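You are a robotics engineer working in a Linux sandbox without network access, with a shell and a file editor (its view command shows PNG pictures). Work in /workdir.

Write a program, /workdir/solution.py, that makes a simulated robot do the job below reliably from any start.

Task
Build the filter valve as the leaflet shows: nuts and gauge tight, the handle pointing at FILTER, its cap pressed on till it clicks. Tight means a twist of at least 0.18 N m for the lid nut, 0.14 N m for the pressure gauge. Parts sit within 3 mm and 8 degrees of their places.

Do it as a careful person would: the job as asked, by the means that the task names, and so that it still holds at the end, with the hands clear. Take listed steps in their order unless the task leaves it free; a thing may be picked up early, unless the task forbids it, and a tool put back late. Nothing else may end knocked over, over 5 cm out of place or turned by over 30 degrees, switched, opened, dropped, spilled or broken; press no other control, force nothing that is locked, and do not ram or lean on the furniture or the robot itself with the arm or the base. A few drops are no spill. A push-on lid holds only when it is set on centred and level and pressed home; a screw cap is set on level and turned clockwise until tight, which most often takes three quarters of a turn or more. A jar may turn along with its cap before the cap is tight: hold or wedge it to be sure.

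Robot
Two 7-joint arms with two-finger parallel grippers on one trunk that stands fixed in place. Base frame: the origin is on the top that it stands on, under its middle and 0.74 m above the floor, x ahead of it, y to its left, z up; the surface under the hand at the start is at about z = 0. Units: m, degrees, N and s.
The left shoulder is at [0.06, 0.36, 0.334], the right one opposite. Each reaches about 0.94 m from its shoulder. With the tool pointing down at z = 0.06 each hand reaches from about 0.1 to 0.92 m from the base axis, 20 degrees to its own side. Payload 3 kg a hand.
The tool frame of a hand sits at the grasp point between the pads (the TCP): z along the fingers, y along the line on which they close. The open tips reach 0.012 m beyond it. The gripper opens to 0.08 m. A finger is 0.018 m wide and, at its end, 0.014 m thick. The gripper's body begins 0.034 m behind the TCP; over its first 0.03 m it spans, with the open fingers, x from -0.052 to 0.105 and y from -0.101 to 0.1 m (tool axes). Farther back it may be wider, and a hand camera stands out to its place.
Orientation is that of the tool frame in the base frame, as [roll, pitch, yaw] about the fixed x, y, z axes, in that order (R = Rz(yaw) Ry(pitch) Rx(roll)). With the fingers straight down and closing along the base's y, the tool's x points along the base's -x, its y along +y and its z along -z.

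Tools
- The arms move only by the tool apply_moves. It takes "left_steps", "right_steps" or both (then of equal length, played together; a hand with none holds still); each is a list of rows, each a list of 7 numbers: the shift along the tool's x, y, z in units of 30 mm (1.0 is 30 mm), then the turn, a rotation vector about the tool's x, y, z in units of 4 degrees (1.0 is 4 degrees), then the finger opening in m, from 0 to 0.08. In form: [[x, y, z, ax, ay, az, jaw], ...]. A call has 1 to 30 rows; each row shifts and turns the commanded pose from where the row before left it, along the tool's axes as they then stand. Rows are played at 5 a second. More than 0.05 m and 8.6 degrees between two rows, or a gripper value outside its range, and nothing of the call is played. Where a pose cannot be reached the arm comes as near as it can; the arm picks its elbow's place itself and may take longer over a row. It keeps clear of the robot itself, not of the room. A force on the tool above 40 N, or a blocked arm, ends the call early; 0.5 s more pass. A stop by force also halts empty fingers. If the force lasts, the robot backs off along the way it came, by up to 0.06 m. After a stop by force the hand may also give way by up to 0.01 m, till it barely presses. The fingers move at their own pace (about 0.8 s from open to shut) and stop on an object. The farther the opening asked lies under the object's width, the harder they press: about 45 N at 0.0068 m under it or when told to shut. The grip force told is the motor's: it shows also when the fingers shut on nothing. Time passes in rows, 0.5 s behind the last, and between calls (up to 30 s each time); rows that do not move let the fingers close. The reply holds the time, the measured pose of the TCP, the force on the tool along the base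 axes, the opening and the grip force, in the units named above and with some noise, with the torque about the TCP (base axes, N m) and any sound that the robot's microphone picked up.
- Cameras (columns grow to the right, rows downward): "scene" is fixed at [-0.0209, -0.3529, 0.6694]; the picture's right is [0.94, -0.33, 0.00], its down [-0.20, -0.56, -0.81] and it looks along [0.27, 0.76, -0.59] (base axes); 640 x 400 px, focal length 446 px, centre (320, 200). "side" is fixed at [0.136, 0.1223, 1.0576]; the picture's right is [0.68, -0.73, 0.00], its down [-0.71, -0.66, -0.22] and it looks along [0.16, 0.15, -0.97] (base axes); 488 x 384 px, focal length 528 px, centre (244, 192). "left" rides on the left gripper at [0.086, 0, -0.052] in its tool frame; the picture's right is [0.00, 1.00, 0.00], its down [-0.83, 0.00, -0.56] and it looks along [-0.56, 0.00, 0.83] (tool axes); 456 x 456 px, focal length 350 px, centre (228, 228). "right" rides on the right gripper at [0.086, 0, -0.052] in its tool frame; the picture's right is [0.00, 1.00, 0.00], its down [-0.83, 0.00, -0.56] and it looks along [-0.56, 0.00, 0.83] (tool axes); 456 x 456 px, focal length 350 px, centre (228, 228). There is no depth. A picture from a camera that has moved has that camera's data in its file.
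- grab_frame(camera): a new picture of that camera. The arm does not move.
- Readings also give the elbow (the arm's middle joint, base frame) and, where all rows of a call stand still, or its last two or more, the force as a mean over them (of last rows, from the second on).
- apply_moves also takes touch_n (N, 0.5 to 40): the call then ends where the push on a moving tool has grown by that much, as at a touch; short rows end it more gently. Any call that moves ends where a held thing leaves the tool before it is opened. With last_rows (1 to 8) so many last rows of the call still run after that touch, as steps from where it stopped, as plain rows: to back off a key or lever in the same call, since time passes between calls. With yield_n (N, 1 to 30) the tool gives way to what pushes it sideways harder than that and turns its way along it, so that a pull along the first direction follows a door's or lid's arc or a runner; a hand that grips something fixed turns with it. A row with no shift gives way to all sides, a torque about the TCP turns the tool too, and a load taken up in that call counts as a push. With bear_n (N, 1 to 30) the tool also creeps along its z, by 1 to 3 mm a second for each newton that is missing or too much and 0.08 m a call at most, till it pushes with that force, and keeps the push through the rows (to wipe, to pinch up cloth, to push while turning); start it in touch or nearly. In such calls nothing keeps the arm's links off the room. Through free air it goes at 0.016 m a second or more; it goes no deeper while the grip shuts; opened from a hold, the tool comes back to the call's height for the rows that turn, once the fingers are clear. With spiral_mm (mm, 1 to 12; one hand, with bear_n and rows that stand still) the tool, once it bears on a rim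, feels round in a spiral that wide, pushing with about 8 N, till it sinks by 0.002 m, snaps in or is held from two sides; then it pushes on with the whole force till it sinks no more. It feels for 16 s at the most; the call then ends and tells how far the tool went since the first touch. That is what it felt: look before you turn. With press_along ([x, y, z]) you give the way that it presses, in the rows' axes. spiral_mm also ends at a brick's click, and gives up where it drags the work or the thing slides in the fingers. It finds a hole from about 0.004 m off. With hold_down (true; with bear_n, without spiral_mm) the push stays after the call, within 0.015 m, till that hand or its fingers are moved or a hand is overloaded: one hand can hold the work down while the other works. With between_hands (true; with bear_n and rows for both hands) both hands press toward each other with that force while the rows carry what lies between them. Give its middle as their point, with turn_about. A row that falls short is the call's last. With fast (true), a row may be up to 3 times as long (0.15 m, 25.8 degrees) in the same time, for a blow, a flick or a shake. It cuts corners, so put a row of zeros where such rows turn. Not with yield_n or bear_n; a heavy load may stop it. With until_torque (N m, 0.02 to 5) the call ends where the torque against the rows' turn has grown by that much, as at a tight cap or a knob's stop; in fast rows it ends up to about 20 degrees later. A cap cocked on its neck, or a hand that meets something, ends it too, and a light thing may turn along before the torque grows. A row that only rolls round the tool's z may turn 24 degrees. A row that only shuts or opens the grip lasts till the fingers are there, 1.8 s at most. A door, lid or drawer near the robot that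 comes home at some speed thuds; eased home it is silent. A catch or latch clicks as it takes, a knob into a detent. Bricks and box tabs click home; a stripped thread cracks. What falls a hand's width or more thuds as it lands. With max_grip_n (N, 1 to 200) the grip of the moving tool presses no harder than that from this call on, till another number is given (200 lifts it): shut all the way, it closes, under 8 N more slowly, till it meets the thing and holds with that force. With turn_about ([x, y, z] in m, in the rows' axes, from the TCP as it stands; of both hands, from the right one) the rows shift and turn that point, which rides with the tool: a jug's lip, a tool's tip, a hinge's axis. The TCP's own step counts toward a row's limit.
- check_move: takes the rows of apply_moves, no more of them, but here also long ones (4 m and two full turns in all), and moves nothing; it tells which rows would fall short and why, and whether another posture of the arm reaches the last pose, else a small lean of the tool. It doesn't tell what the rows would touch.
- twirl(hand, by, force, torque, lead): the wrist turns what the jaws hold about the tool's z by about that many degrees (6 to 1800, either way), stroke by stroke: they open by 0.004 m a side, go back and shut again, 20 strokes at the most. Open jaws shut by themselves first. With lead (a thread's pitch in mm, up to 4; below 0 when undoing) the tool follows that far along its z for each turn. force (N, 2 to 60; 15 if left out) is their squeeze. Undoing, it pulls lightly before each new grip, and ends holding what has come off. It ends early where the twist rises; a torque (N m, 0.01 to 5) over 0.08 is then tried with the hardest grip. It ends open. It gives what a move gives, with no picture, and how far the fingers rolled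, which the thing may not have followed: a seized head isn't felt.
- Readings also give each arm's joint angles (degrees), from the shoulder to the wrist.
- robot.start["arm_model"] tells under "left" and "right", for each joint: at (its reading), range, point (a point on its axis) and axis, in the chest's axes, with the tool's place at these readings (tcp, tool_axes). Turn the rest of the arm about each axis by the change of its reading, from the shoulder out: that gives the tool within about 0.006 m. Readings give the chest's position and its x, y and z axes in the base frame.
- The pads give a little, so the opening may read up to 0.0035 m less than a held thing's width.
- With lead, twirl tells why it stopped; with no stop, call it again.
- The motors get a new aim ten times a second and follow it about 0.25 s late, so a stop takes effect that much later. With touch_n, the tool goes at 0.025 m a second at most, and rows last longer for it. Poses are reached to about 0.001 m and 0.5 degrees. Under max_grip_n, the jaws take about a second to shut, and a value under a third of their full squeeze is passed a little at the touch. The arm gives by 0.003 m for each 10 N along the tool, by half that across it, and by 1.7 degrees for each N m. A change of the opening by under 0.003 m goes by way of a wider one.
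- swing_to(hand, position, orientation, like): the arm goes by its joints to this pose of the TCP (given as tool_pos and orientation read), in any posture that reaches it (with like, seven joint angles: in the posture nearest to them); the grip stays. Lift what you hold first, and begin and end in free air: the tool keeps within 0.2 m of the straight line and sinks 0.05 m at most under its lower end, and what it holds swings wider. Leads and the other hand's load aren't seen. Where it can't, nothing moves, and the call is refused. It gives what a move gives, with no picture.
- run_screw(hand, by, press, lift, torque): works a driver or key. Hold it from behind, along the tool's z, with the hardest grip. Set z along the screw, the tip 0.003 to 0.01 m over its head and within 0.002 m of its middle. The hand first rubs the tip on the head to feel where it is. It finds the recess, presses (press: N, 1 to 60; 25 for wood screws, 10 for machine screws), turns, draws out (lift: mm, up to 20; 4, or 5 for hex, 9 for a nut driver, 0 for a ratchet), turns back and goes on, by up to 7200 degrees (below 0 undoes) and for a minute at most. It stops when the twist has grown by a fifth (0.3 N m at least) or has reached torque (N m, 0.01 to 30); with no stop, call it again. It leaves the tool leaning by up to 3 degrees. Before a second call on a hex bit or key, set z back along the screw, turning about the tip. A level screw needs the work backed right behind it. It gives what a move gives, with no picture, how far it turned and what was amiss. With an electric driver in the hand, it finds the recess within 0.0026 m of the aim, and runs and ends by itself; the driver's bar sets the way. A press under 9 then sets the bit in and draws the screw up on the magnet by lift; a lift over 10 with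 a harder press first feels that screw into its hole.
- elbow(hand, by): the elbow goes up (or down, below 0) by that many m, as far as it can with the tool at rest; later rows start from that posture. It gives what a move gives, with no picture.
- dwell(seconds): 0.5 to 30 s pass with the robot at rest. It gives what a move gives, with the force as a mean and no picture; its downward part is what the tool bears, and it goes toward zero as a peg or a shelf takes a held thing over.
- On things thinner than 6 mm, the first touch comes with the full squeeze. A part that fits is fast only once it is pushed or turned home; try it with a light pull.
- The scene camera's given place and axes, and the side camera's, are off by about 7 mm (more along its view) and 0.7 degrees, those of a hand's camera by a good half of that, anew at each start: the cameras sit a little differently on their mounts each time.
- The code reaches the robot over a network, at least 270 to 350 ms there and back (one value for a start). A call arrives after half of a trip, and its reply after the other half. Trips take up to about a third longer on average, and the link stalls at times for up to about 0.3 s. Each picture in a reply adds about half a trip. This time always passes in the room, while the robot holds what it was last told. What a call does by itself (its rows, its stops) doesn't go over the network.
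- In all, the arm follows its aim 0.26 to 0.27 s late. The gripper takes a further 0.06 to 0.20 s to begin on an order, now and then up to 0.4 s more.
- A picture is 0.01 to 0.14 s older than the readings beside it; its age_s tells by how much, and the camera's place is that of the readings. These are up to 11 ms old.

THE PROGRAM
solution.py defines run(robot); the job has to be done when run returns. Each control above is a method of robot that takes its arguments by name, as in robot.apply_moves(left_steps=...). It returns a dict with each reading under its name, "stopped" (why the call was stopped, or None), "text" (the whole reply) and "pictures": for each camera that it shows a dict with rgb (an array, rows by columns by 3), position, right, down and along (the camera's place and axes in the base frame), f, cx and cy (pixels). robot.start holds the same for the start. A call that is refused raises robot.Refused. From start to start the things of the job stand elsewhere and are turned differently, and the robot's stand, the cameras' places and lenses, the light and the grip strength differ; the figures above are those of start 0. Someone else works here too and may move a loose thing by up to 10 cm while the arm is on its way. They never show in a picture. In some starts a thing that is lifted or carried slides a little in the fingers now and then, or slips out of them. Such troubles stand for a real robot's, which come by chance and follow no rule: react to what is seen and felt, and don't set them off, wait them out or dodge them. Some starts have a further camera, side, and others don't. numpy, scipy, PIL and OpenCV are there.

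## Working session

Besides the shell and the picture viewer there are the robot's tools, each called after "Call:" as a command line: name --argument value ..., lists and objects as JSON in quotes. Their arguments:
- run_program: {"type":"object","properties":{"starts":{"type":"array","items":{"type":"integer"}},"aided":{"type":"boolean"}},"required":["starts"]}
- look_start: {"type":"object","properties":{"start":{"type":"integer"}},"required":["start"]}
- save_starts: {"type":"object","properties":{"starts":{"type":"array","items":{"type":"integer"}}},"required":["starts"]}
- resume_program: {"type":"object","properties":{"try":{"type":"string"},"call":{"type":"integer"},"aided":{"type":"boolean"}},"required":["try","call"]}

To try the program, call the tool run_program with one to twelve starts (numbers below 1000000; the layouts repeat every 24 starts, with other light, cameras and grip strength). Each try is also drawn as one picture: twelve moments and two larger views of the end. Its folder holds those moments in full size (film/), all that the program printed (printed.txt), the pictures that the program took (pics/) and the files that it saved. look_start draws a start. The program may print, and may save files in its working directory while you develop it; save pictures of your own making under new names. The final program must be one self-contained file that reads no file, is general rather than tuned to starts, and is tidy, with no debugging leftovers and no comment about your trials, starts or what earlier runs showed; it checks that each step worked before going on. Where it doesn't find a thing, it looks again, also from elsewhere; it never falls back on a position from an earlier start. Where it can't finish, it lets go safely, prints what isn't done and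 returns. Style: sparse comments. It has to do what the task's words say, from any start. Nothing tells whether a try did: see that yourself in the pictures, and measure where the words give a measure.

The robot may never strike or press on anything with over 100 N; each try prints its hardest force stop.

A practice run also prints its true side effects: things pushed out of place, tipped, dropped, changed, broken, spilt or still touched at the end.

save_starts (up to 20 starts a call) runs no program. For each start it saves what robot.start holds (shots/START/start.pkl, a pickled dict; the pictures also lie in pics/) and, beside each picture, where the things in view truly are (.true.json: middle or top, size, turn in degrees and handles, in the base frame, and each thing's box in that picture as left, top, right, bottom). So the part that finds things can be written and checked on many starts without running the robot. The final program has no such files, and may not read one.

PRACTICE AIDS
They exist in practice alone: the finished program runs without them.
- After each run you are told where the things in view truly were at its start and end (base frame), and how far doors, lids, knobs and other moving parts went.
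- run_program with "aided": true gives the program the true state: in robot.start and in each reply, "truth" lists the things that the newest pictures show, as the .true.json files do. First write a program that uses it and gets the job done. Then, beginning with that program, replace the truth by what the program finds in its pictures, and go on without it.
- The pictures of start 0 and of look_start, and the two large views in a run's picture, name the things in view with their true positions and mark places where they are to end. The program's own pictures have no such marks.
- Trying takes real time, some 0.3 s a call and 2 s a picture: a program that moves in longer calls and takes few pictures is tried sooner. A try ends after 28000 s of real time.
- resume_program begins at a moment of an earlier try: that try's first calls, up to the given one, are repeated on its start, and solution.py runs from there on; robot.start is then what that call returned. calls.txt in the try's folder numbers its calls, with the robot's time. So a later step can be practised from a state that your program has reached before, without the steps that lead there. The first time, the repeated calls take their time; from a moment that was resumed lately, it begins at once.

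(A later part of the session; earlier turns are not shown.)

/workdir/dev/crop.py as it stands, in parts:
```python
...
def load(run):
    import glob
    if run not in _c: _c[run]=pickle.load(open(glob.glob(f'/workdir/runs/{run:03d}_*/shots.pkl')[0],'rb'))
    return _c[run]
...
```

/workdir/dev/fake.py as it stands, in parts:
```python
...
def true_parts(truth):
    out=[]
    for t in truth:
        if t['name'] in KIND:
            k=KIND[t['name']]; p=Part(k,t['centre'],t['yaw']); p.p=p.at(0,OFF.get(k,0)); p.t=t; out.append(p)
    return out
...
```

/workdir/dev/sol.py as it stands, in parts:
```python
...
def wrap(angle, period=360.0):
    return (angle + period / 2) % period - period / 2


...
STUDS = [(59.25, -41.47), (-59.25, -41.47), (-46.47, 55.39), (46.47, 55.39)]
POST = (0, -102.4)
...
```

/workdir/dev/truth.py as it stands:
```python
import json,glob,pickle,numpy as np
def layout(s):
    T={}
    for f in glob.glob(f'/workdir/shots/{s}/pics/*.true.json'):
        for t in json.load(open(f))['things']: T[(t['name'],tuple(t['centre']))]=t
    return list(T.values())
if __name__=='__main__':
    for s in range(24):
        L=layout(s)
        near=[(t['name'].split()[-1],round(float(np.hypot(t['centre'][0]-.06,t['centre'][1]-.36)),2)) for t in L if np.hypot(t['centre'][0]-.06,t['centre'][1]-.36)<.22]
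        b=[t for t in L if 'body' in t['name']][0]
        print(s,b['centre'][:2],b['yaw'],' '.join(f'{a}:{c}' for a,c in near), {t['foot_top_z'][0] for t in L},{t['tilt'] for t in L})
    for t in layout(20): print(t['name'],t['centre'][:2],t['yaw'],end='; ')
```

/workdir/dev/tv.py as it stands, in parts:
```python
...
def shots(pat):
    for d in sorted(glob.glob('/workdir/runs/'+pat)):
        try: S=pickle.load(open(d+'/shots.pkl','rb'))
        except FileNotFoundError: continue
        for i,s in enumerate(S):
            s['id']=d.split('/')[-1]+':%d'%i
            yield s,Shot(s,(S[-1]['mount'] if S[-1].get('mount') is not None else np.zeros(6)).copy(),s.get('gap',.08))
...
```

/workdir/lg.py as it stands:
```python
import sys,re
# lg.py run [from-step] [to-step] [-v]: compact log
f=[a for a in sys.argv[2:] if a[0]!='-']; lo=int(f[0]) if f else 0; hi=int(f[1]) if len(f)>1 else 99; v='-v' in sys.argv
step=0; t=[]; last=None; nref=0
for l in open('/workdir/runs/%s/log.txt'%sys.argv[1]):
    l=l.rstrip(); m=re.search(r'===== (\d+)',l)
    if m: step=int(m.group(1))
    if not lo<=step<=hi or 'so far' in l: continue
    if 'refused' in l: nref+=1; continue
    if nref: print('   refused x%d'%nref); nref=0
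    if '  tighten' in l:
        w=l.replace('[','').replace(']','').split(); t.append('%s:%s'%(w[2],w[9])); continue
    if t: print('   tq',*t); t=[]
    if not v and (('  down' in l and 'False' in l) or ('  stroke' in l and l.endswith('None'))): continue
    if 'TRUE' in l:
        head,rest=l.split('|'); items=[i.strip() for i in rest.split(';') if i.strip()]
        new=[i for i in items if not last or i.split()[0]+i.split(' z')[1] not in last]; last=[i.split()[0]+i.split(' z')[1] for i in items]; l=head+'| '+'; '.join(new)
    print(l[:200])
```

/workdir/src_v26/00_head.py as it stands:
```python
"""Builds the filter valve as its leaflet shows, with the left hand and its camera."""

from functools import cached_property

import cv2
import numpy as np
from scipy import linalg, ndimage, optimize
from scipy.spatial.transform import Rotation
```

View /workdir/runs/029_start25/film.png

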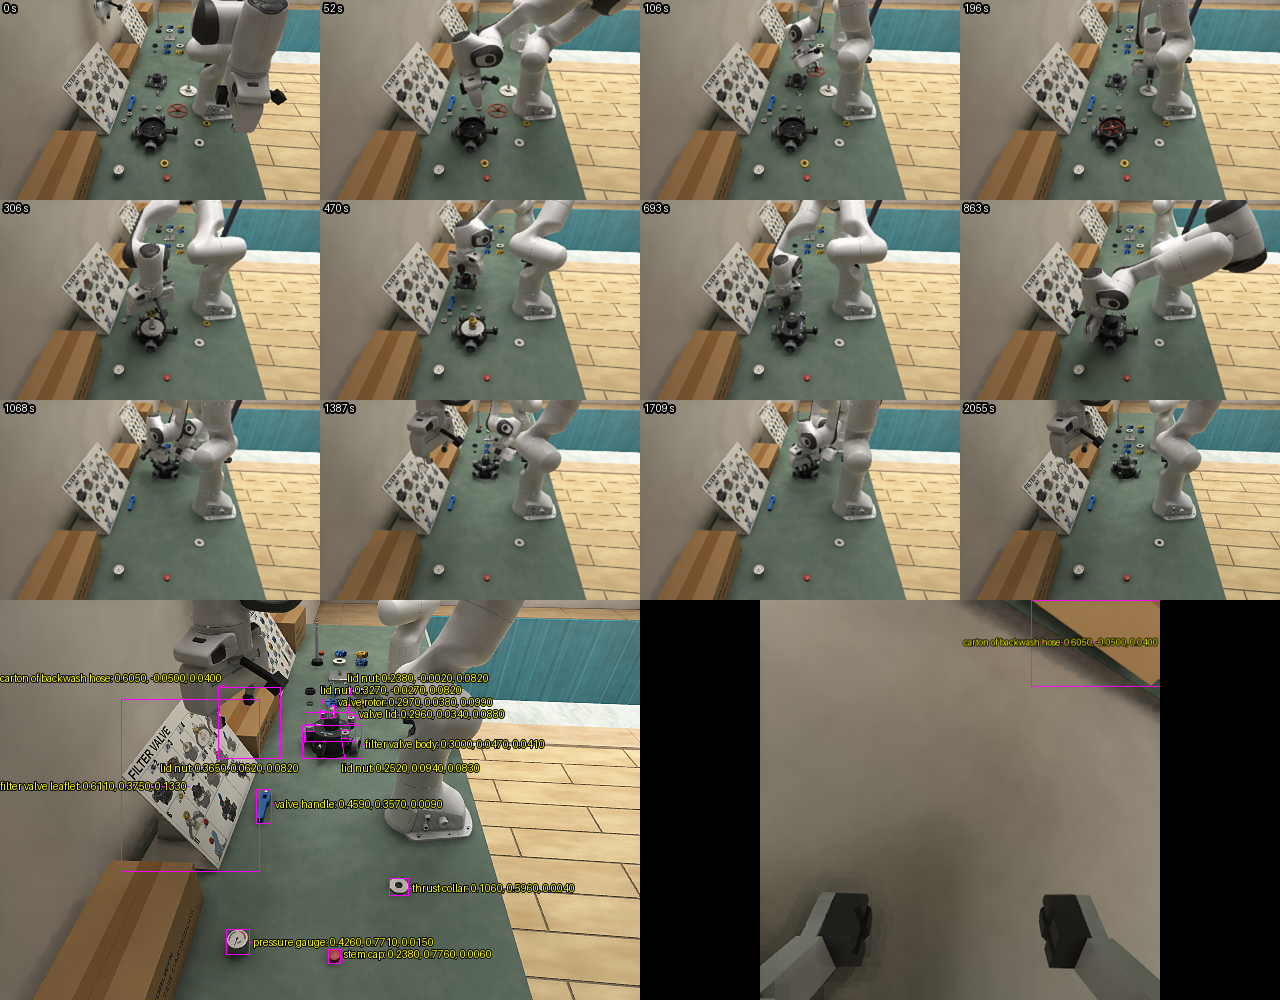

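```bash
cd /workdir && python lg.py 029_start47 14 30 | grep -v "^#[0-9/]* \(hold\|located\|  turned\|slid\|body\)" | cut -c1-150; python - <<'EOF'
import re,ast
def show(run,lo,hi):
    t=None
    for l in open(f'/workdir/runs/{run}/spy.txt'):
        m=re.match(r'(\d+) (\w+) ([\d.]+)s (\{.*?\}) (\{.*\})',l)
        if not m: continue
        n=int(m.group(1)); a=ast.literal_eval(m.group(4)); r=ast.literal_eval(m.group(5)); c=r.get('clock',t)
        if lo<=n<=hi: print(n,m.group(2)[:5],m.group(3),'%.1f'%(c-t),a.get('left_steps',''),a.get('until_torque',''),a.get('touch_n',''),r.get('left_orientation',[0,0,''])[2],r.get('left_moment',[0,0,''])[2],(r['stopped'] or '')[:18])
        t=c
show('029_start25',431,467); print(); show('029_start25',500,545)
EOF
```

```text
#683/67 ===== 14 tightening nut 2 1563.8
#702/68 gripped the body 50.7 goal [0.296 0.04 0.008] 165.0
#705/68 put down body [296.2 39.8 0.301] 1
#713/69 TROUBLE tighten nut 2 the arm was stopped on its way
#727/69 steadied 49.2 [-0.1 0 1.3] [-34.5 56.0 57.6 150.9 -145.4 25.2 74.0]
#746/71 seen nut at 74.0 for 74.0 0 0.749
#746/71 TRUE body [296.5 39.8] 165.0 | gasket [1.0 -0] z44-61 y-72 t0; rotor [-0 -0] z49-150 y0 t0; seat [-0 -0] z73-81 y-28 t0; seat [1.0 -0] z100-10
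#746/71 ===== 15 tightening nut 1 1715.6
#770/73 seen nut at 74.0 for 74.0 0 0.56
#770/73 TRUE body [296.4 38.9] 164.0 | seat [-0 -1.0] z100-108 y105 t0; spring [-2.0 0] z81-100 y85 t0; lid [-1.0 0] z60-116 y0 t0; nut [-47.0 55.0] z
#770/73 ===== 16 gauge 1781.4
#779/74 gripped gauge True 40.8 [39.8] [0 -0.3 0.6] tilt 0
#790/76   down 61.3 66.4 [-0.3 0.2] [-1.4 -0.8 0.5] True
#802/77 seen gauge at 62.6 for 62.6 0 0.628
#802/77 TRUE body [296.4 38.9] 164.0 | gauge [1.0 -102.0] z62-92 y-9 t0
#802/77 ===== 17 tightening the gauge 1875.7
#819/79 seen gauge at 62.1 for 61.6 0 0.576
#819/79 TRUE body [296.4 37.9] 164.0 | spring [-2.0 0] z81-100 y84 t0; nut [-47.0 55.0] z74-90 y129 t0; nut [46.0 56.0] z74-90 y33 t0; gauge [-0 -102.
#819/79 ===== 18 letting go of the body 1913.3
#829/79 TRUE body [296.4 37.9] 164.0 | 
#829/79 ===== 19 collar 1937.4
#837/80 gripped collar True 41.8 [40.0] [-0.3 0.3 0.2] tilt 0
#850/82   down 111.0 115.8 [-0.1 -0.1] [-0.6 0 0.7] True
#854/83 seen collar at 115.8 for 116.0 0 0.792
#854/83 TRUE body [296.4 37.9] 164.0 | collar [-1.0 1.0] z116-124 y-155 t0
#854/83 ===== 20 handle 1983.5
#854/83 TROUBLE fit_handle the handle cannot be reached
#864/84 gripped the body 49.8 goal [0.248 -0.136 0.008] -145.9
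#868/84 put down body [248.5 -136.0 0.101] 1
#881/86 gripped handle False 30.7 [39.7] [0.7 0.2 0.9] tilt 15.0
#887/86 put down handle [328.1 71.6 1.5] 1
#896/87 gripped handle True 29.8 [40.2] [0.4 -1.0 0.6] tilt 0
#909/89   down 119.0 124.2 [-0.4 -0.6] [-0.5 0.6 1.1] True
#913/90 seen handle at 124.1 for 124.0 -0.064 0.485
#913/90 TRUE body [248.3 -136.9] -146.0 | seat [-1.0 -0] z73-81 y-29 t0; lid [0 0] z60-116 y-1 t0; handle [0 -1.0] z120-145 y0 t4
#913/90 ===== 21 cap 2093.3
#923/91 gripped cap True 23.1 [40.0] [0.4 0 0.1] tilt 0
#939/93   down 137.0 143.9 [0.1 -0.3] [-0.3 0.5 1.5] True
#941/94    >> heard snap
#941/94 cap True 142.8
#945/95 seen cap at 143.1 for 142.0 0 0.66
#945/95 TRUE body [248.3 -136.9] -146.0 | seat [-1.0 0] z73-81 y-28 t0; lid [0 0] z60-116 y0 t0; handle [0 -1.0] z122-143 y0 t1; cap [0 -0] z143-155 y
#945/95 DONE 2154.1
#945/95 real time 4865.3
431 swing 2.4 3.7    62.2 -0.01 
432 swing 2.4 2.3    45.0 -0.01 
433 check 0.4 0.0 1     
434 apply 1.2 1.6 2   45.0 -0.01 
435 grab_ 1.1 0.0      
436 apply 2.1 2.4 5   45.0 0.02 
437 apply 3.5 3.2 12  5 45.0 0.01 
438 apply 1.6 1.6 2   45.0 -0.01 
439 grab_ 1.1 0.0      
440 apply 3.6 3.4 10   45.0 0.02 
441 swing 5.3 3.9    77.3 0.0 
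442 swing 2.4 2.0    120.6 0.03 
443 swing 2.2 2.2    -170.6 0.0 
444 swing 1.9 1.6    -120.6 0.01 
445 swing 1.9 1.6    -68.1 -0.01 
446 swing 2.4 1.8    -19.3 -0.03 
447 swing 1.9 1.5    5.4 -0.03 
448 check 0.4 0.0 4     
449 apply 1.0 1.3 1   5.3 0.0 
450 grab_ 1.2 0.0      
451 apply 2.2 2.5 4  8 5.3 0.0 
452 apply 2.2 1.9 5  8 5.3 0.0 
453 apply 10.2 2.7 9  8 5.3 0.0 
454 apply 13.5 1.8 6  8 5.4 0.03 stopped in row 5 (
455 apply 4.6 1.9 4   5.3 -0.01 
456 apply 42.7 9.4 30 0.1  -84.8 -0.06 
457 apply 5.5 2.4 7   5.0 0.01 
458 apply 37.0 9.0 30 0.1  -84.8 0.04 
459 apply 5.7 2.4 7   5.0 -0.02 
460 apply 46.6 10.0 30 0.1  -84.8 -0.03 
461 apply 9.2 3.3 7   5.3 0.04 
462 apply 55.0 9.9 30 0.1  -84.7 -0.02 
463 apply 14.4 3.2 7   5.0 0.02 
464 apply 0.9 1.5 2   5.0 0.0 
465 apply 1.5 2.4 8   5.0 0.02 
466 apply 0.8 1.8 2   5.0 -0.01 
467 grab_ 1.0 0.0      

500 swing 15.7 2.1    105.1 0.02 
501 swing 14.1 1.8    50.0 0.03 
502 check 2.8 0.0 4     
503 apply 9.2 1.6 2   50.0 -0.01 
504 grab_ 3.3 0.0      
505 apply 17.8 2.5 1   50.1 -0.03 
506 apply 23.7 3.0 11  5 50.0 0.02 
507 apply 85.0 9.5 30 0.1  -40.3 -0.03 
508 apply 22.2 2.4 7   50.0 0.0 
509 apply 24.9 2.5 30 0.1  -35.1 0.03 stopped in row 7 (
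510 apply 21.0 2.2 7   50.0 0.03 
511 apply 24.0 3.0 30 0.27  39.0 0.0 stopped in row 6 (
512 apply 48.1 6.3 27 0.2214  -39.0 0.17 
513 apply 17.7 2.7 7   49.8 -0.03 
514 apply 11.2 1.5 30 0.27  49.4 -0.1 stopped in row 3 (
515 apply 60.0 7.0 30 0.2214  -37.2 0.24 
516 apply 17.6 2.7 7   50.2 0.02 
517 apply 10.4 1.5 30 0.2214  50.1 0.0 stopped in row 3 (
518 apply 50.4 6.9 30 0.2214  -36.5 0.17 
519 apply 7.5 1.0 1 0.2214  -39.4 0.2 
520 apply 19.8 2.9 7   50.0 0.01 
521 apply 11.0 1.5 30 0.2214  49.8 -0.01 stopped in row 3 (
522 apply 68.0 6.9 30 0.2214  -36.6 0.28 
523 apply 13.8 2.0 3   -36.7 0.01 
524 apply 54.4 6.9 30   -37.2 -0.06 
525 apply 9.9 1.4 3   -37.2 -0.03 
526 apply 13.3 1.7 2   -37.2 0.02 
527 swing 29.3 4.1    160.0 -0.04 
528 apply 5.7 1.4    159.9 0.0 
529 apply 1.8 2.8    159.9 0.01 
530 swing 2.4 2.6    159.9 0.0 
531 swing 1.6 2.0    159.9 0.02 
532 swing 1.2 2.1    159.9 0.02 
533 swing 1.3 2.1    159.9 0.01 
534 swing 1.9 3.1    159.9 0.01 
535 swing 2.1 3.1    159.9 0.03 
536 swing 1.5 2.1    159.9 0.0 
537 swing 1.4 2.2    159.9 0.01 
538 swing 1.4 2.2    159.9 -0.02 
539 swing 1.1 1.8    159.9 0.01 
540 check 0.3 0.0      
541 apply 0.8 1.7    159.9 -0.03 
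542 apply 1.1 1.8    159.9 0.0 
543 apply 1.9 3.3   5 159.9 0.01 
544 apply 7.7 2.0    159.9 -0.02 
545 swing 17.3 2.5    50.0 -0.02 
```

```bash
cd /workdir/dev && cat > t46.py <<'EOF'
from fake import *
import sys
for run,lo in (('029_start25',57),('029_start47',60)):
    S=pickle.load(open(f'/workdir/runs/{run}/shots.pkl','rb'))
    for i,s in enumerate(S[lo:lo+20],lo):
        T=true_parts(s['truth']); b=[p for p in T if p.kind=='body']
        if not b: continue
        b=b[0]; row={}
        for p in T:
            if p.kind in('nut','gauge'):
                l=b.R.T@(p.p-b.p)*1000; k=np.argmin(np.linalg.norm(np.array(STUDS+[POST])-l[:2],axis=1))
                if np.linalg.norm((STUDS+[POST])[k]-l[:2])<5: row[k+1]='%5d/%d'%(wrap(p.yaw-b.yaw),p.t['foot_top_z'][0]*1000)
        print(i,s['tag'][:14].ljust(14),*[row.get(k,' '*8) for k in range(1,6)])
print([t for t in S[-1]['truth'] if 'nut' in t['name']][0])
EOF
python t46.py; grep -n "def tighten" -A42 ../src_v26/60_job.py; cd ..; python lg.py 026_start45 | grep "  tq"
```

```text
57 467 stand_off      4/75   117/75   -83/75  -155/75         
58 476 move_body      4/75   117/75   -83/75  -155/75         
59 488 move_body      4/75   116/75   -83/75  -156/75         
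60 504 reach_for      4/75   117/75   -83/75  -156/75         
61 549 reach_for      4/75   117/75   -83/75   172/74         
62 593 reach_for      4/75   117/75   -83/75   169/74         
63 639 reach_for      4/75   117/75   -83/75   165/74         
64 658 stand_off      4/75   117/75   -83/75   164/74         
65 666 reach_for      4/75   117/75   -83/75   164/74         
66 712 reach_for      4/75   117/75  -110/74   163/74         
67 755 reach_for      4/75   117/75  -114/74   163/74         
68 771 stand_off      4/75   116/75  -116/74   163/74         
69 785 move_body      4/75   116/75  -116/74   163/74         
70 795 move_body      4/75   117/75  -115/74   163/74         
71 813 reach_for      4/75   117/75  -115/74   163/74         
72 856 reach_for      4/75   105/74  -115/74   163/74         
60 546 stand_off    -98/75  -172/75   144/75    64/75         
61 552 move_body    -98/75  -172/75   144/75    64/75         
62 563 move_body    -99/75  -173/75   143/75    63/75         
63 604 reach_for    -98/75  -172/75   144/75    64/75         
64 649 reach_for    -99/75  -173/75   143/75    33/74         
65 662 stand_off    -98/75  -172/75   144/75    33/74         
66 668 reach_for    -98/75  -172/75   144/75    33/74         
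67 683 stand_off    -98/75  -172/75   129/74    33/74         
68 699 move_body    -98/75  -172/75   129/74    33/74         
69 709 move_body    -98/75  -172/75   129/74    33/74         
70 731 reach_for    -98/75  -172/75   129/74    33/74         
71 746 stand_off    -99/75   176/74   129/74    33/74         
72 752 reach_for    -98/75   176/74   129/74    33/74         
73 770 stand_off   -116/74   176/74   130/74    34/74         
74 776 aim_at      -116/74   176/74   130/74    34/74         
75 780 pick        -116/74   176/74   129/74    33/74         
76 786 bring       -116/74   176/74   130/74    34/74   -22/92
77 802 stand_off   -116/74   176/74   130/74    34/74    -9/62
78 806 reach_for   -116/74   176/74   130/74    34/74    -9/62
79 819 stand_off   -116/74   176/74   129/74    33/74   -22/62
{'name': 'lid nut', 'centre': [0.317, -0.157, 0.082], 'size': [0.026, 0.024, 0.016], 'yaw': -17.0, 'tilt': 0, 'foot_top_z': [0.074, 0.09]}
215:    def tighten(self, name):
216-        kind, spot, _, seat, torque = THREADS[name]
217-        arm, (width, height, _, _) = self.arm, GRASPS[kind]
218-        self.steady(next(hold for hold in HOLDS if name in HOLDS[hold][2]))
219-        R = arm.approach(self.turning_options(name), width / 1000 + PLAY, skip=[])[0][1]
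220-        arm.grip(0.08)
221-        self.measure_body(arm.shot())
222-        p = self.body.at(*spot, seat + height + 0.5)
223-        arm.move(p + [0, 0, 0.025], jaw=width / 1000 + PLAY)
224-        if arm.line(p - (arm.pose[0] - arm.aim[0]) * [1, 1, 0], step=0.005, touch_n=5):
225-            raise Trouble("the fingers met something")
226-        p = arm.aim[0]
227-        arm.grip(0.0, 25)
228-        for _ in range(24):
229-            if self.stroke(p, R, 0.1):
230-                break
231-            self.regrip(p, R, width)
232-        else:
233-            raise Trouble(f"the {kind} does not come tight")
234-        self.final_turn(p, R, name)
235-        self.record(name, kind, (*spot, seat))
236-        shot = self.stand_off(STEM_TOP - 15)
237-        self.measure_body(shot)
238-        self.seen_height(shot, kind, (*spot, seat))
239-
240-    def final_turn(self, p, R, name):
241-        kind, spot, _, seat, torque = THREADS[name]
242-        arm = self.arm
243-        self.regrip(p, R, GRASPS[kind][0], 200)
244-        for angle in range(4, 61, 4):
245-            arm.play([(p, R @ turn(2, angle), 0.0)] * 4)
246-            note("  tighten", angle, rotvec(R.T @ arm.pose[1])[2], arm.read("ft_force"), arm.read("moment"), arm.gap * 1000, arm.read("gripper_force"))
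247-            if abs(arm.read("moment")[2]) > 0.42:
248-                break
249-
250-    def press_cap(self):
251-        if not self.held:
252-            self.take("cap")
253-        arm = self.arm
254-        R = self.bring(AXIS, STEM_TOP, 142)
255-        self.lower(AXIS, R, [STEM_TOP], 139, 4)
256-        p = arm.aim[0]
257-        for k in range(1, 14):
   tq 4:0.02 8:0.04 12:0.13 16:0.19 20:0.09 24:0.2 28:-0.01 32:0.05 36:0 40:0.06 44:0.19 48:0.24 52:0.2 56:0.31 60:0.21
   tq 4:0.05 8:0.06 12:0.07 16:0.11 20:0.09 24:0.02 28:0.05 32:-0.04 36:0.12 40:0.19 44:0.28 48:0.36 52:0.25 56:0.3 60:0.19
   tq 4:0.05 8:0.03 12:0.01 16:0.02 20:0.12 24:0.16 28:0.13 32:0.26 36:0.19 40:0.35 44:0.33 48:0.29 52:0.31 56:0.21 60:0.1
   tq 4:0.03 8:0.09 12:0.04 16:0.05 20:-0.06 24:0.07 28:0.13 32:0.07 36:0.34 40:0.25 44:0.37 48:0.25 52:0.24 56:0.25 60:0.16
   tq 4:0.18 8:0.2 12:0.23 16:0.61
```

```bash
cd /workdir; ls; wc -l src/*.py; cat build.sh ed.py; cat solution.py
```

```text
build.sh
dev
e.py
ed.py
lay.py
lay2.py
lg.py
mont.py
pics
runs
shm.py
shots
solution.py
sp.py
src
src_v26
start0
tm.py
v.png
   12 src/00_head.py
  134 src/10_kin.py
  162 src/20_parts.py
  213 src/30_vision.py
   95 src/35_find.py
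  360 src/40_arm.py
  178 src/50_look.py
  316 src/55_hands.py
  445 src/60_job.py
 1915 total
cat /workdir/src/*.py > /workdir/dev/sol.py
def sub(path,a,b,n=1):
    s=open(path).read(); assert s.count(a)>=1,(path,a); open(path,'w').write(s.replace(a,b) if n==0 else s.replace(a,b,n))
def between(path,a,b,new):
    s=open(path).read(); i=s.index(a); j=s.index(b,i); open(path,'w').write(s[:i]+new+s[j:])
P,V,F,A,L,H,J=['/workdir/src/'+n for n in('20_parts.py','30_vision.py','35_find.py','40_arm.py','50_look.py','55_hands.py','60_job.py')]
import sys,os; sys.path.insert(0,'/workdir/dev')
from droptest import *
def run(robot):
    n=int(os.getcwd().split('start')[-1])
    if n==32: return drops(robot,A_)
    if n==41: return drops(robot,B_)
    run_steps(*start(robot))
```

```bash
cd /workdir; cat src/00_head.py src/10_kin.py src/20_parts.py
```

```text
"""Builds the filter valve as its leaflet shows, with the left hand and its camera."""

from collections import namedtuple
from contextlib import suppress
from functools import cached_property

import cv2
import numpy as np
from scipy import linalg, ndimage, optimize
from scipy.spatial.transform import Rotation


# ---------------------------------------------------------------- geometry

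def turn(axis, degrees):
    """Rotation matrices about x, y or z (0, 1, 2) for any array of angles."""
    a = np.radians(np.asarray(degrees, float))
    i, j = (axis + 1) % 3, (axis + 2) % 3
    m = np.zeros(a.shape + (3, 3))
    m[..., axis, axis] = 1
    m[..., i, i] = m[..., j, j] = np.cos(a)
    m[..., j, i] = np.sin(a)
    m[..., i, j] = -np.sin(a)
    return m


def wrap(angle, period=360.0):
    return (angle + period / 2) % period - period / 2


def heading(v):
    return float(np.degrees(np.arctan2(v[1], v[0])))


def unit(degrees):
    return turn(2, degrees)[..., 0]


def rotvec(m):
    return Rotation.from_matrix(m).as_rotvec(degrees=True)


def from_rotvec(v):
    return Rotation.from_rotvec(v, degrees=True).as_matrix()


def tool_axes(yaw, lean=0.0, roll=0.0):
    """Fingers down with the camera toward `yaw`; lean tips the hand toward its camera, roll toward a finger."""
    return turn(2, yaw) @ turn(1, lean) @ turn(0, 180.0 + np.asarray(roll))


# ---------------------------------------------------------------- arm model

UPPER, CRANK, FOREARM, WRIST, FLANGE = 0.316, 0.0825, 0.384, 0.088, 0.207

# Balls round the links of the right arm, which the left one mirrors: (link, x, y, z, radius).
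BALLS = np.array([
    (1, 0, 0, -0.16, 0.058), (1, 0, -0.03, -0.09, 0.06), (1, 0, -0.07, 0, 0.06), (1, 0, 0, 0, 0.058),
    (2, 0, 0.07, 0, 0.06), (2, 0, 0.03, 0.09, 0.06), (2, 0, 0, 0.16, 0.058),
    (3, 0, 0, 0.22, 0.058), (3, 0.045, 0.03, 0.275, 0.058),
    (4, 0, 0.055, 0, 0.056), (4, 0, -0.055, 0, 0.056), (4, -0.04, -0.03, 0.045, 0.058), (4, -0.0825, 0, 0.1, 0.058),
    (5, 0, 0, -0.225, 0.058), (5, 0, 0.045, -0.16, 0.04), (5, 0, 0.08, -0.09, 0.035), (5, 0, 0.075, 0, 0.055),
    (6, 0, 0, 0, 0.052), (6, -0.088, 0, -0.035, 0.048), (6, -0.088, 0, 0.02, 0.048),
    (7, 0, 0, -0.125, 0.047), (7, 0.09, 0, -0.058, 0.02), (7, -0.035, 0, -0.065, 0.02), (7, 0, 0, -0.005, 0.018),
    *[(7, 0, y, z, 0.03) for y in (-0.075, -0.025, 0.025, 0.075) for z in (-0.062, -0.1)]])
BALL_LINK, BALL_AT, BALL_RADIUS = BALLS[:, 0].astype(int), BALLS[:, 1:4], BALLS[:, 4]
TRUNK, LIMB = BALL_LINK <= 2, BALL_LINK >= 5


class Kinematics:
    def __init__(self, start, hand):
        model = start["arm_model"][hand]
        self.shoulder = np.array(model["point"][0]) + start["chest position"]
        self.limits = np.array(model["range"], float)
        side = np.sign(model["axis"][0][2])
        self.sign = np.array([side, 1, side, 1, side, 1, side])
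        self.ball_at = BALL_AT * [1, side, 1]

    def frames(self, q):
        """Origins and axes of the stand, the six links and the tool."""
        a = np.asarray(q, float) * self.sign
        axes = [np.broadcast_to(np.eye(3), a.shape[:-1] + (3, 3))]
        for joint in range(7):
            axes.append(axes[-1] @ turn(1 if joint % 2 else 2, a[..., joint]))
        shoulder = np.broadcast_to(self.shoulder, a.shape[:-1] + (3,))
        elbow = shoulder + axes[3] @ [CRANK, 0, UPPER]
        wrist = elbow + axes[4] @ [-CRANK, 0, FOREARM]
        tcp = wrist + axes[6] @ [-WRIST, 0, FLANGE]
        return np.stack([shoulder] * 4 + [elbow, wrist, wrist, tcp], -2), np.stack(axes, -3)

    def tool(self, q):
        origins, axes = self.frames(q)
        return origins[..., 7, :], axes[..., 7, :, :]

    def balls(self, q):
        origins, axes = self.frames(q)
        return origins[..., BALL_LINK, :] + (axes[..., BALL_LINK, :, :] @ self.ball_at[..., None])[..., 0]

    def slack(self, q):
        return np.minimum(q - self.limits[:, 0], self.limits[:, 1] - q)

    def postures(self, p, R, step=4.0):
        """All joint angles that give this tool pose, sampled along the last joint."""
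        q7 = np.arange(self.limits[6, 0] + step / 2, self.limits[6, 1], step) * self.sign[6]
        R6 = R @ turn(2, -q7)
        reach = p - R6 @ [-WRIST, 0, FLANGE] - self.shoulder
        l1, l2 = np.hypot(UPPER, CRANK), np.hypot(FOREARM, CRANK)
        found = []
        with np.errstate(invalid="ignore"):
            bend = np.arccos(((reach ** 2).sum(1) - l1 ** 2 - l2 ** 2) / (2 * l1 * l2))
            q4 = np.degrees(np.arctan(CRANK / UPPER) + np.arctan(CRANK / FOREARM) + bend)
            v4 = turn(1, -q4) @ [CRANK, 0, UPPER] + [-CRANK, 0, FOREARM]
            v6 = np.einsum("nij,ni->nj", R6, reach)
            spread = np.arccos(v4[:, 2] / np.hypot(v6[:, 0], v6[:, 2]))
            for way in (-1, 1):
                q6 = wrap(np.degrees(way * spread - np.arctan2(v6[:, 0], v6[:, 2])) - 70) + 70
                u = np.einsum("nij,nj->ni", turn(1, q6), v6)
                q5 = wrap(np.degrees(np.arctan2(0, v4[:, 0]) - np.arctan2(u[:, 1], u[:, 0])))
                R3 = R6 @ turn(1, -q6) @ turn(2, -q5) @ turn(1, -q4)
                for s in (-1, 1):
                    q1 = np.degrees(np.arctan2(s * R3[:, 1, 2], s * R3[:, 0, 2]))
                    q2 = s * np.degrees(np.arccos(R3[:, 2, 2]))
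                    q3 = np.degrees(np.arctan2(s * R3[:, 2, 1], -s * R3[:, 2, 0]))
                    found.append(np.stack([q1, q2, q3, q4, q5, q6, q7], 1) * self.sign)
            found = np.concatenate(found)
            return found[(self.slack(found) > 0).all(1)]

    def follow(self, q, p, R, steps=6):
        """Carry postures to a nearby pose with the least joint motion; also tells which of them arrive."""
        q = np.array(q, float)
        for left in [*range(steps, 0, -1), 1, 1]:
            origins, axes = self.frames(q)
            tcp = origins[:, 7]
            joint = np.stack([axes[:, k + 1, :, 1 if k % 2 else 2] for k in range(7)], 1) * self.sign[:, None]
            J = np.concatenate([np.cross(joint, tcp[:, None] - origins[:, 1:]), 0.2 * joint], 2)
            miss = np.c_[p - tcp, 0.2 * np.radians(rotvec(R @ axes[:, 7].transpose(0, 2, 1)))]
            push = np.linalg.solve(J.transpose(0, 2, 1) @ J + 1e-5 * np.eye(6), miss[..., None] / left)
            q = q + np.degrees(J @ push)[..., 0]
        return q, np.linalg.norm(miss, axis=1) < 0.002


def ball_gap(a, b, use_a=slice(None), use_b=slice(None)):
    apart = np.linalg.norm(a[..., use_a, None, :] - b[..., None, use_b, :], axis=-1)
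    return (apart - BALL_RADIUS[use_a, None] - BALL_RADIUS[use_b]).min((-1, -2))


# ---------------------------------------------------------------- the parts

class Shape:
    """A part in its own frame (given in mm): upright cylinders, and the circles and lines that show as edges."""

    def __init__(self, solids, rims=(), lines=(), sides=()):
        self.solids = self.opaque = np.array(solids, float).reshape(-1, 5) / 1000
        self.sides = np.array(sides, float).reshape(-1, 5) / 1000
        points, tangents = [np.zeros((0, 3))], [np.zeros((0, 3))]
        for x, y, r, z in rims:
            angles = np.linspace(0, 360, int(np.clip(4 * r, 20, 110)), endpoint=False)
            points.append([x, y, z] + r * unit(angles))
            tangents.append(unit(angles + 90))
        for x0, y0, x1, y1, z in lines:
            run = np.array([x1 - x0, y1 - y0, 0.0])
            share = np.linspace(0.1, 0.9, max(3, int(np.linalg.norm(run) / 2)))
            points.append([x0, y0, z] + share[:, None] * run)
            tangents.append(np.tile(run / np.linalg.norm(run), (len(share), 1)))
        self.points, self.tangents = np.vstack(points) / 1000, np.vstack(tangents)
        self.radius = (np.hypot(*self.solids[:, :2].T) + self.solids[:, 2]).max()
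        self.height = self.solids[:, 4].max()

    @property
    def footprint(self):
        """Points round the part's outline, at the level of its foot."""
        return np.vstack([[x, y, 0] + r * unit(np.linspace(0, 360, int(400 * r) + 5, endpoint=False))
                          for x, y, r in np.unique(self.solids[:, :3], axis=0)])

    @cached_property
    def hull(self):
        """Points round both ends of each cylinder."""
        return np.vstack([[x, y, z] + r * unit(np.arange(0, 360, 15 if r > 0.02 else 30))
                          for x, y, r, *ends in self.solids for z in ends])

    def edges(self, eye):
        """Edge points and their directions as seen from `eye`, with the cylinders' outlines."""
        points, tangents = [self.points], [self.tangents]
        for x, y, r, z0, z1 in self.sides:
            toward = eye[:2] - [x, y]
            far = np.linalg.norm(toward)
            if far > 2 * r:
                heights = np.arange(z0 + 0.001, z1, 0.0015)[:, None] * [0, 0, 1]
                for way in (-1, 1):
                    points.append([x, y, 0] + r * unit(heading(toward) + way * np.degrees(np.arccos(r / far))) + heights)
                    tangents.append(np.tile([0.0, 0, 1], (len(heights), 1)))
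        return np.vstack(points), np.vstack(tangents)


class Assembly(Shape):
    """The body together with the parts that have been fitted to it."""

    def __init__(self, fitted=()):
        super().__init__(BODY_SOLIDS, BODY_RIMS)
        for kind, at in fitted:
            shape, at = SHAPES[kind], np.array(at) / 1000
            shift = np.array([at[0], at[1], 0, at[2], at[2]])
            self.solids = self.opaque = np.vstack([self.solids, shape.solids + shift])
            self.sides = np.vstack([self.sides, shape.sides + shift])
            self.points = np.vstack([self.points, shape.points + at])
            self.tangents = np.vstack([self.tangents, shape.tangents])
        self.height = self.solids[:, 4].max()


class Coil(Shape):
    def __init__(self, r, wire, pitch, top, turns):
        super().__init__([(0, 0, r + wire, 0, top + wire)])
        self.wire, self.angles = wire / 1000, np.linspace(-360 * turns, 0, int(60 * turns))
        self.middle = (r * unit(self.angles) + (top + pitch * self.angles / 360)[:, None] * [0, 0, 1]) / 1000
        self.along = unit(self.angles + 90) + [0, 0, pitch / (2 * np.pi * r)]
        self.opaque = np.zeros((0, 5))

    def edges(self, eye):
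        """The outlines of the wire's end turns, where they stand against the background."""
        out = np.cross(self.along, eye - self.middle)
        out *= self.wire / np.linalg.norm(out, axis=1, keepdims=True)
        facing = unit(self.angles) @ unit(heading(eye))
        top, bottom = self.angles > -355, self.angles < self.angles[0] + 355
        outer, inner = (top & (facing < 0.2)) | (bottom & (facing > 0.2)), top & (facing > 0.3)
        return (np.vstack([(self.middle + out)[outer], (self.middle - out)[inner]]),
                np.vstack([self.along[outer], self.along[inner]]))


def outline(corners, z):
    return [(*a, *b, z) for a, b in zip(corners, corners[1:] + corners[:1])]


def mirrored(half):
    return half + [(-x, y) for x, y in reversed(half) if x]


def ring(r, hole, h):
    return Shape([(0, 0, r, 0, h)], [(0, 0, r - 0.1, 0.5), (0, 0, r, h - 0.4), (0, 0, hole, h)])


def spokes():
    for angle in range(90, 450, 72):
        out, across = unit(angle)[:2], unit(angle + 90)[:2]
        for way in (-2.6, 2.6):
            yield (*(13 * out + way * across), *(46 * out + way * across), 5)


# The gauge post, the lid's FILTER mark and the handle's tip all lie toward -y.
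STUDS = [(59.25, -41.47), (-59.25, -41.47), (-46.47, 55.39), (46.47, 55.39)]
POST = (0, -102.4)
PORTS = [(72, 0), (-72, 0), (0, 72)]
BODY_SOLIDS = ([(0, 0, 60, 0, 66), (*POST, 10.8, 25, 61.5), (*POST, 4.5, 0, 68.5), (0, -80, 10, 25, 46)]
               + [(*s, 12.4, 54, 66) for s in STUDS] + [(*s, 4, 0, 82) for s in STUDS]
               + [(*p, 24, 0, 48) for p in PORTS])
BODY_RIMS = ([(0, 0, 59.9, 66.1), (0, 0, 55.1, 66.1), (*POST, 10.8, 61.5), (*POST, 3.9, 68.5)]
             + [(*s, 12.36, 66) for s in STUDS] + [(*s, 3.2, 82) for s in STUDS])
SECTOR = [(17.5, 9, 42, 22.3, 8.5), (42, 22.3, 47.5, 0, 8.5), (21, 7, 41, 17.5, 15.5)]
HANDLE_OUTLINE = mirrored([(0, -33.8), (15, -12), (15, 14), (9, 25.5), (9.8, 81), (4, 88)])

SHAPES = {
    "gasket": Shape([(0, 0, 53.3, 0, 5), (0, 0, 11, 0, 17)],
                    [(0, 0, 53.1, 5), (0, 0, 47.1, 5), (0, 0, 10.9, 17), (0, 0, 4.2, 17)], spokes()),
    "rotor": Shape([(0, 0, 51.3, 0, 8.5), (0, 0, 16.5, 0, 23), (0, 0, 8, 0, 94), (0, 0, 2.5, 0, 100.5)],
                   [(0, 0, 51.2, 8.5), (0, 0, 16.4, 23)],
                   [(x0 * x, y0 * y, x1 * x, y1 * y, z) for x0, y0, x1, y1, z in SECTOR for x in (-1, 1) for y in (-1, 1)],
                   [(0, 0, 7.7, 30, 74)]),
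    "seat": ring(17, 9.6, 8),
    "collar": ring(21.3, 8.2, 8),
    "spring": Coil(12.9, 1.4, 4.0, 17.8, 4),
    "lid": Shape([(0, 0, 60.7, 0, 14), (0, 0, 24.5, 0, 56)] + [(*s, 12.4, 6, 14) for s in STUDS],
                 [(0, 0, 60.6, 14), (0, 0, 24.4, 56), (0, 0, 8.4, 56)]
                 + [(*s, r, 14) for s in STUDS for r in (12.4, 4.55)]),
    "nut": Shape([(0, 0, 12.4, 0, 16)], [(0, 0, 12.2, 16), (0, 0, 4.3, 16), (0, 0, 6.2, 16)]),
    "gauge": Shape([(0, 0, 21, 11, 30), (0, 0, 12, 0, 11)], [(0, 0, 19.4, 30.2)], sides=[(0, 0, 21, 12, 28)]),
    "handle": Shape([(0, 0, 15, 0, 18), (0, -17, 9, 0, 18)] + [(0, y, 9, 0, 18) for y in range(20, 81, 12)],
                    lines=outline(HANDLE_OUTLINE, 17.8) + outline(mirrored([(5.6, -8.5), (5.6, 8.5)]), 18)
                    + outline(mirrored([(0, -29.7), (5.3, -19.3)]), 18)),
    "cap": Shape([(0, 0, 12.3, 0, 11.5)], [(0, 0, 12.3, 0.3), (0, 0, 11.7, 11.4)], sides=[(0, 0, 12.3, 0, 10)]),
}


# The turn after which a part looks the same again; the round ones are left out.
PERIODS = {"body": 360, "gasket": 72, "rotor": 180, "spring": 360, "lid": 360, "handle": 360}


class Part:
    def __init__(self, kind, xy, yaw=0.0):
        self.kind, self.shape = kind, Assembly() if kind == "body" else SHAPES[kind]
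        self.p, self.R = np.array([xy[0], xy[1], 0.0]), turn(2, yaw)
        self.freedom, self.score = [0, 1, 5] if kind in PERIODS else [0, 1], 0.0

    @property
    def yaw(self):
        return heading(self.R[:, 0])

    @property
    def upright(self):
        return self.R[2, 2] > 0.999

    def at(self, x=0.0, y=0.0, z=0.0):
        """The place of a point given in the part's own mm."""
        return self.p + self.R @ [x, y, z] / 1000

    def cylinders(self):
        s = self.shape.solids
        return np.c_[self.p[:2] + s[:, :2] @ self.R[:2, :2].T, s[:, 2], s[:, 3:] + self.p[2]]
```

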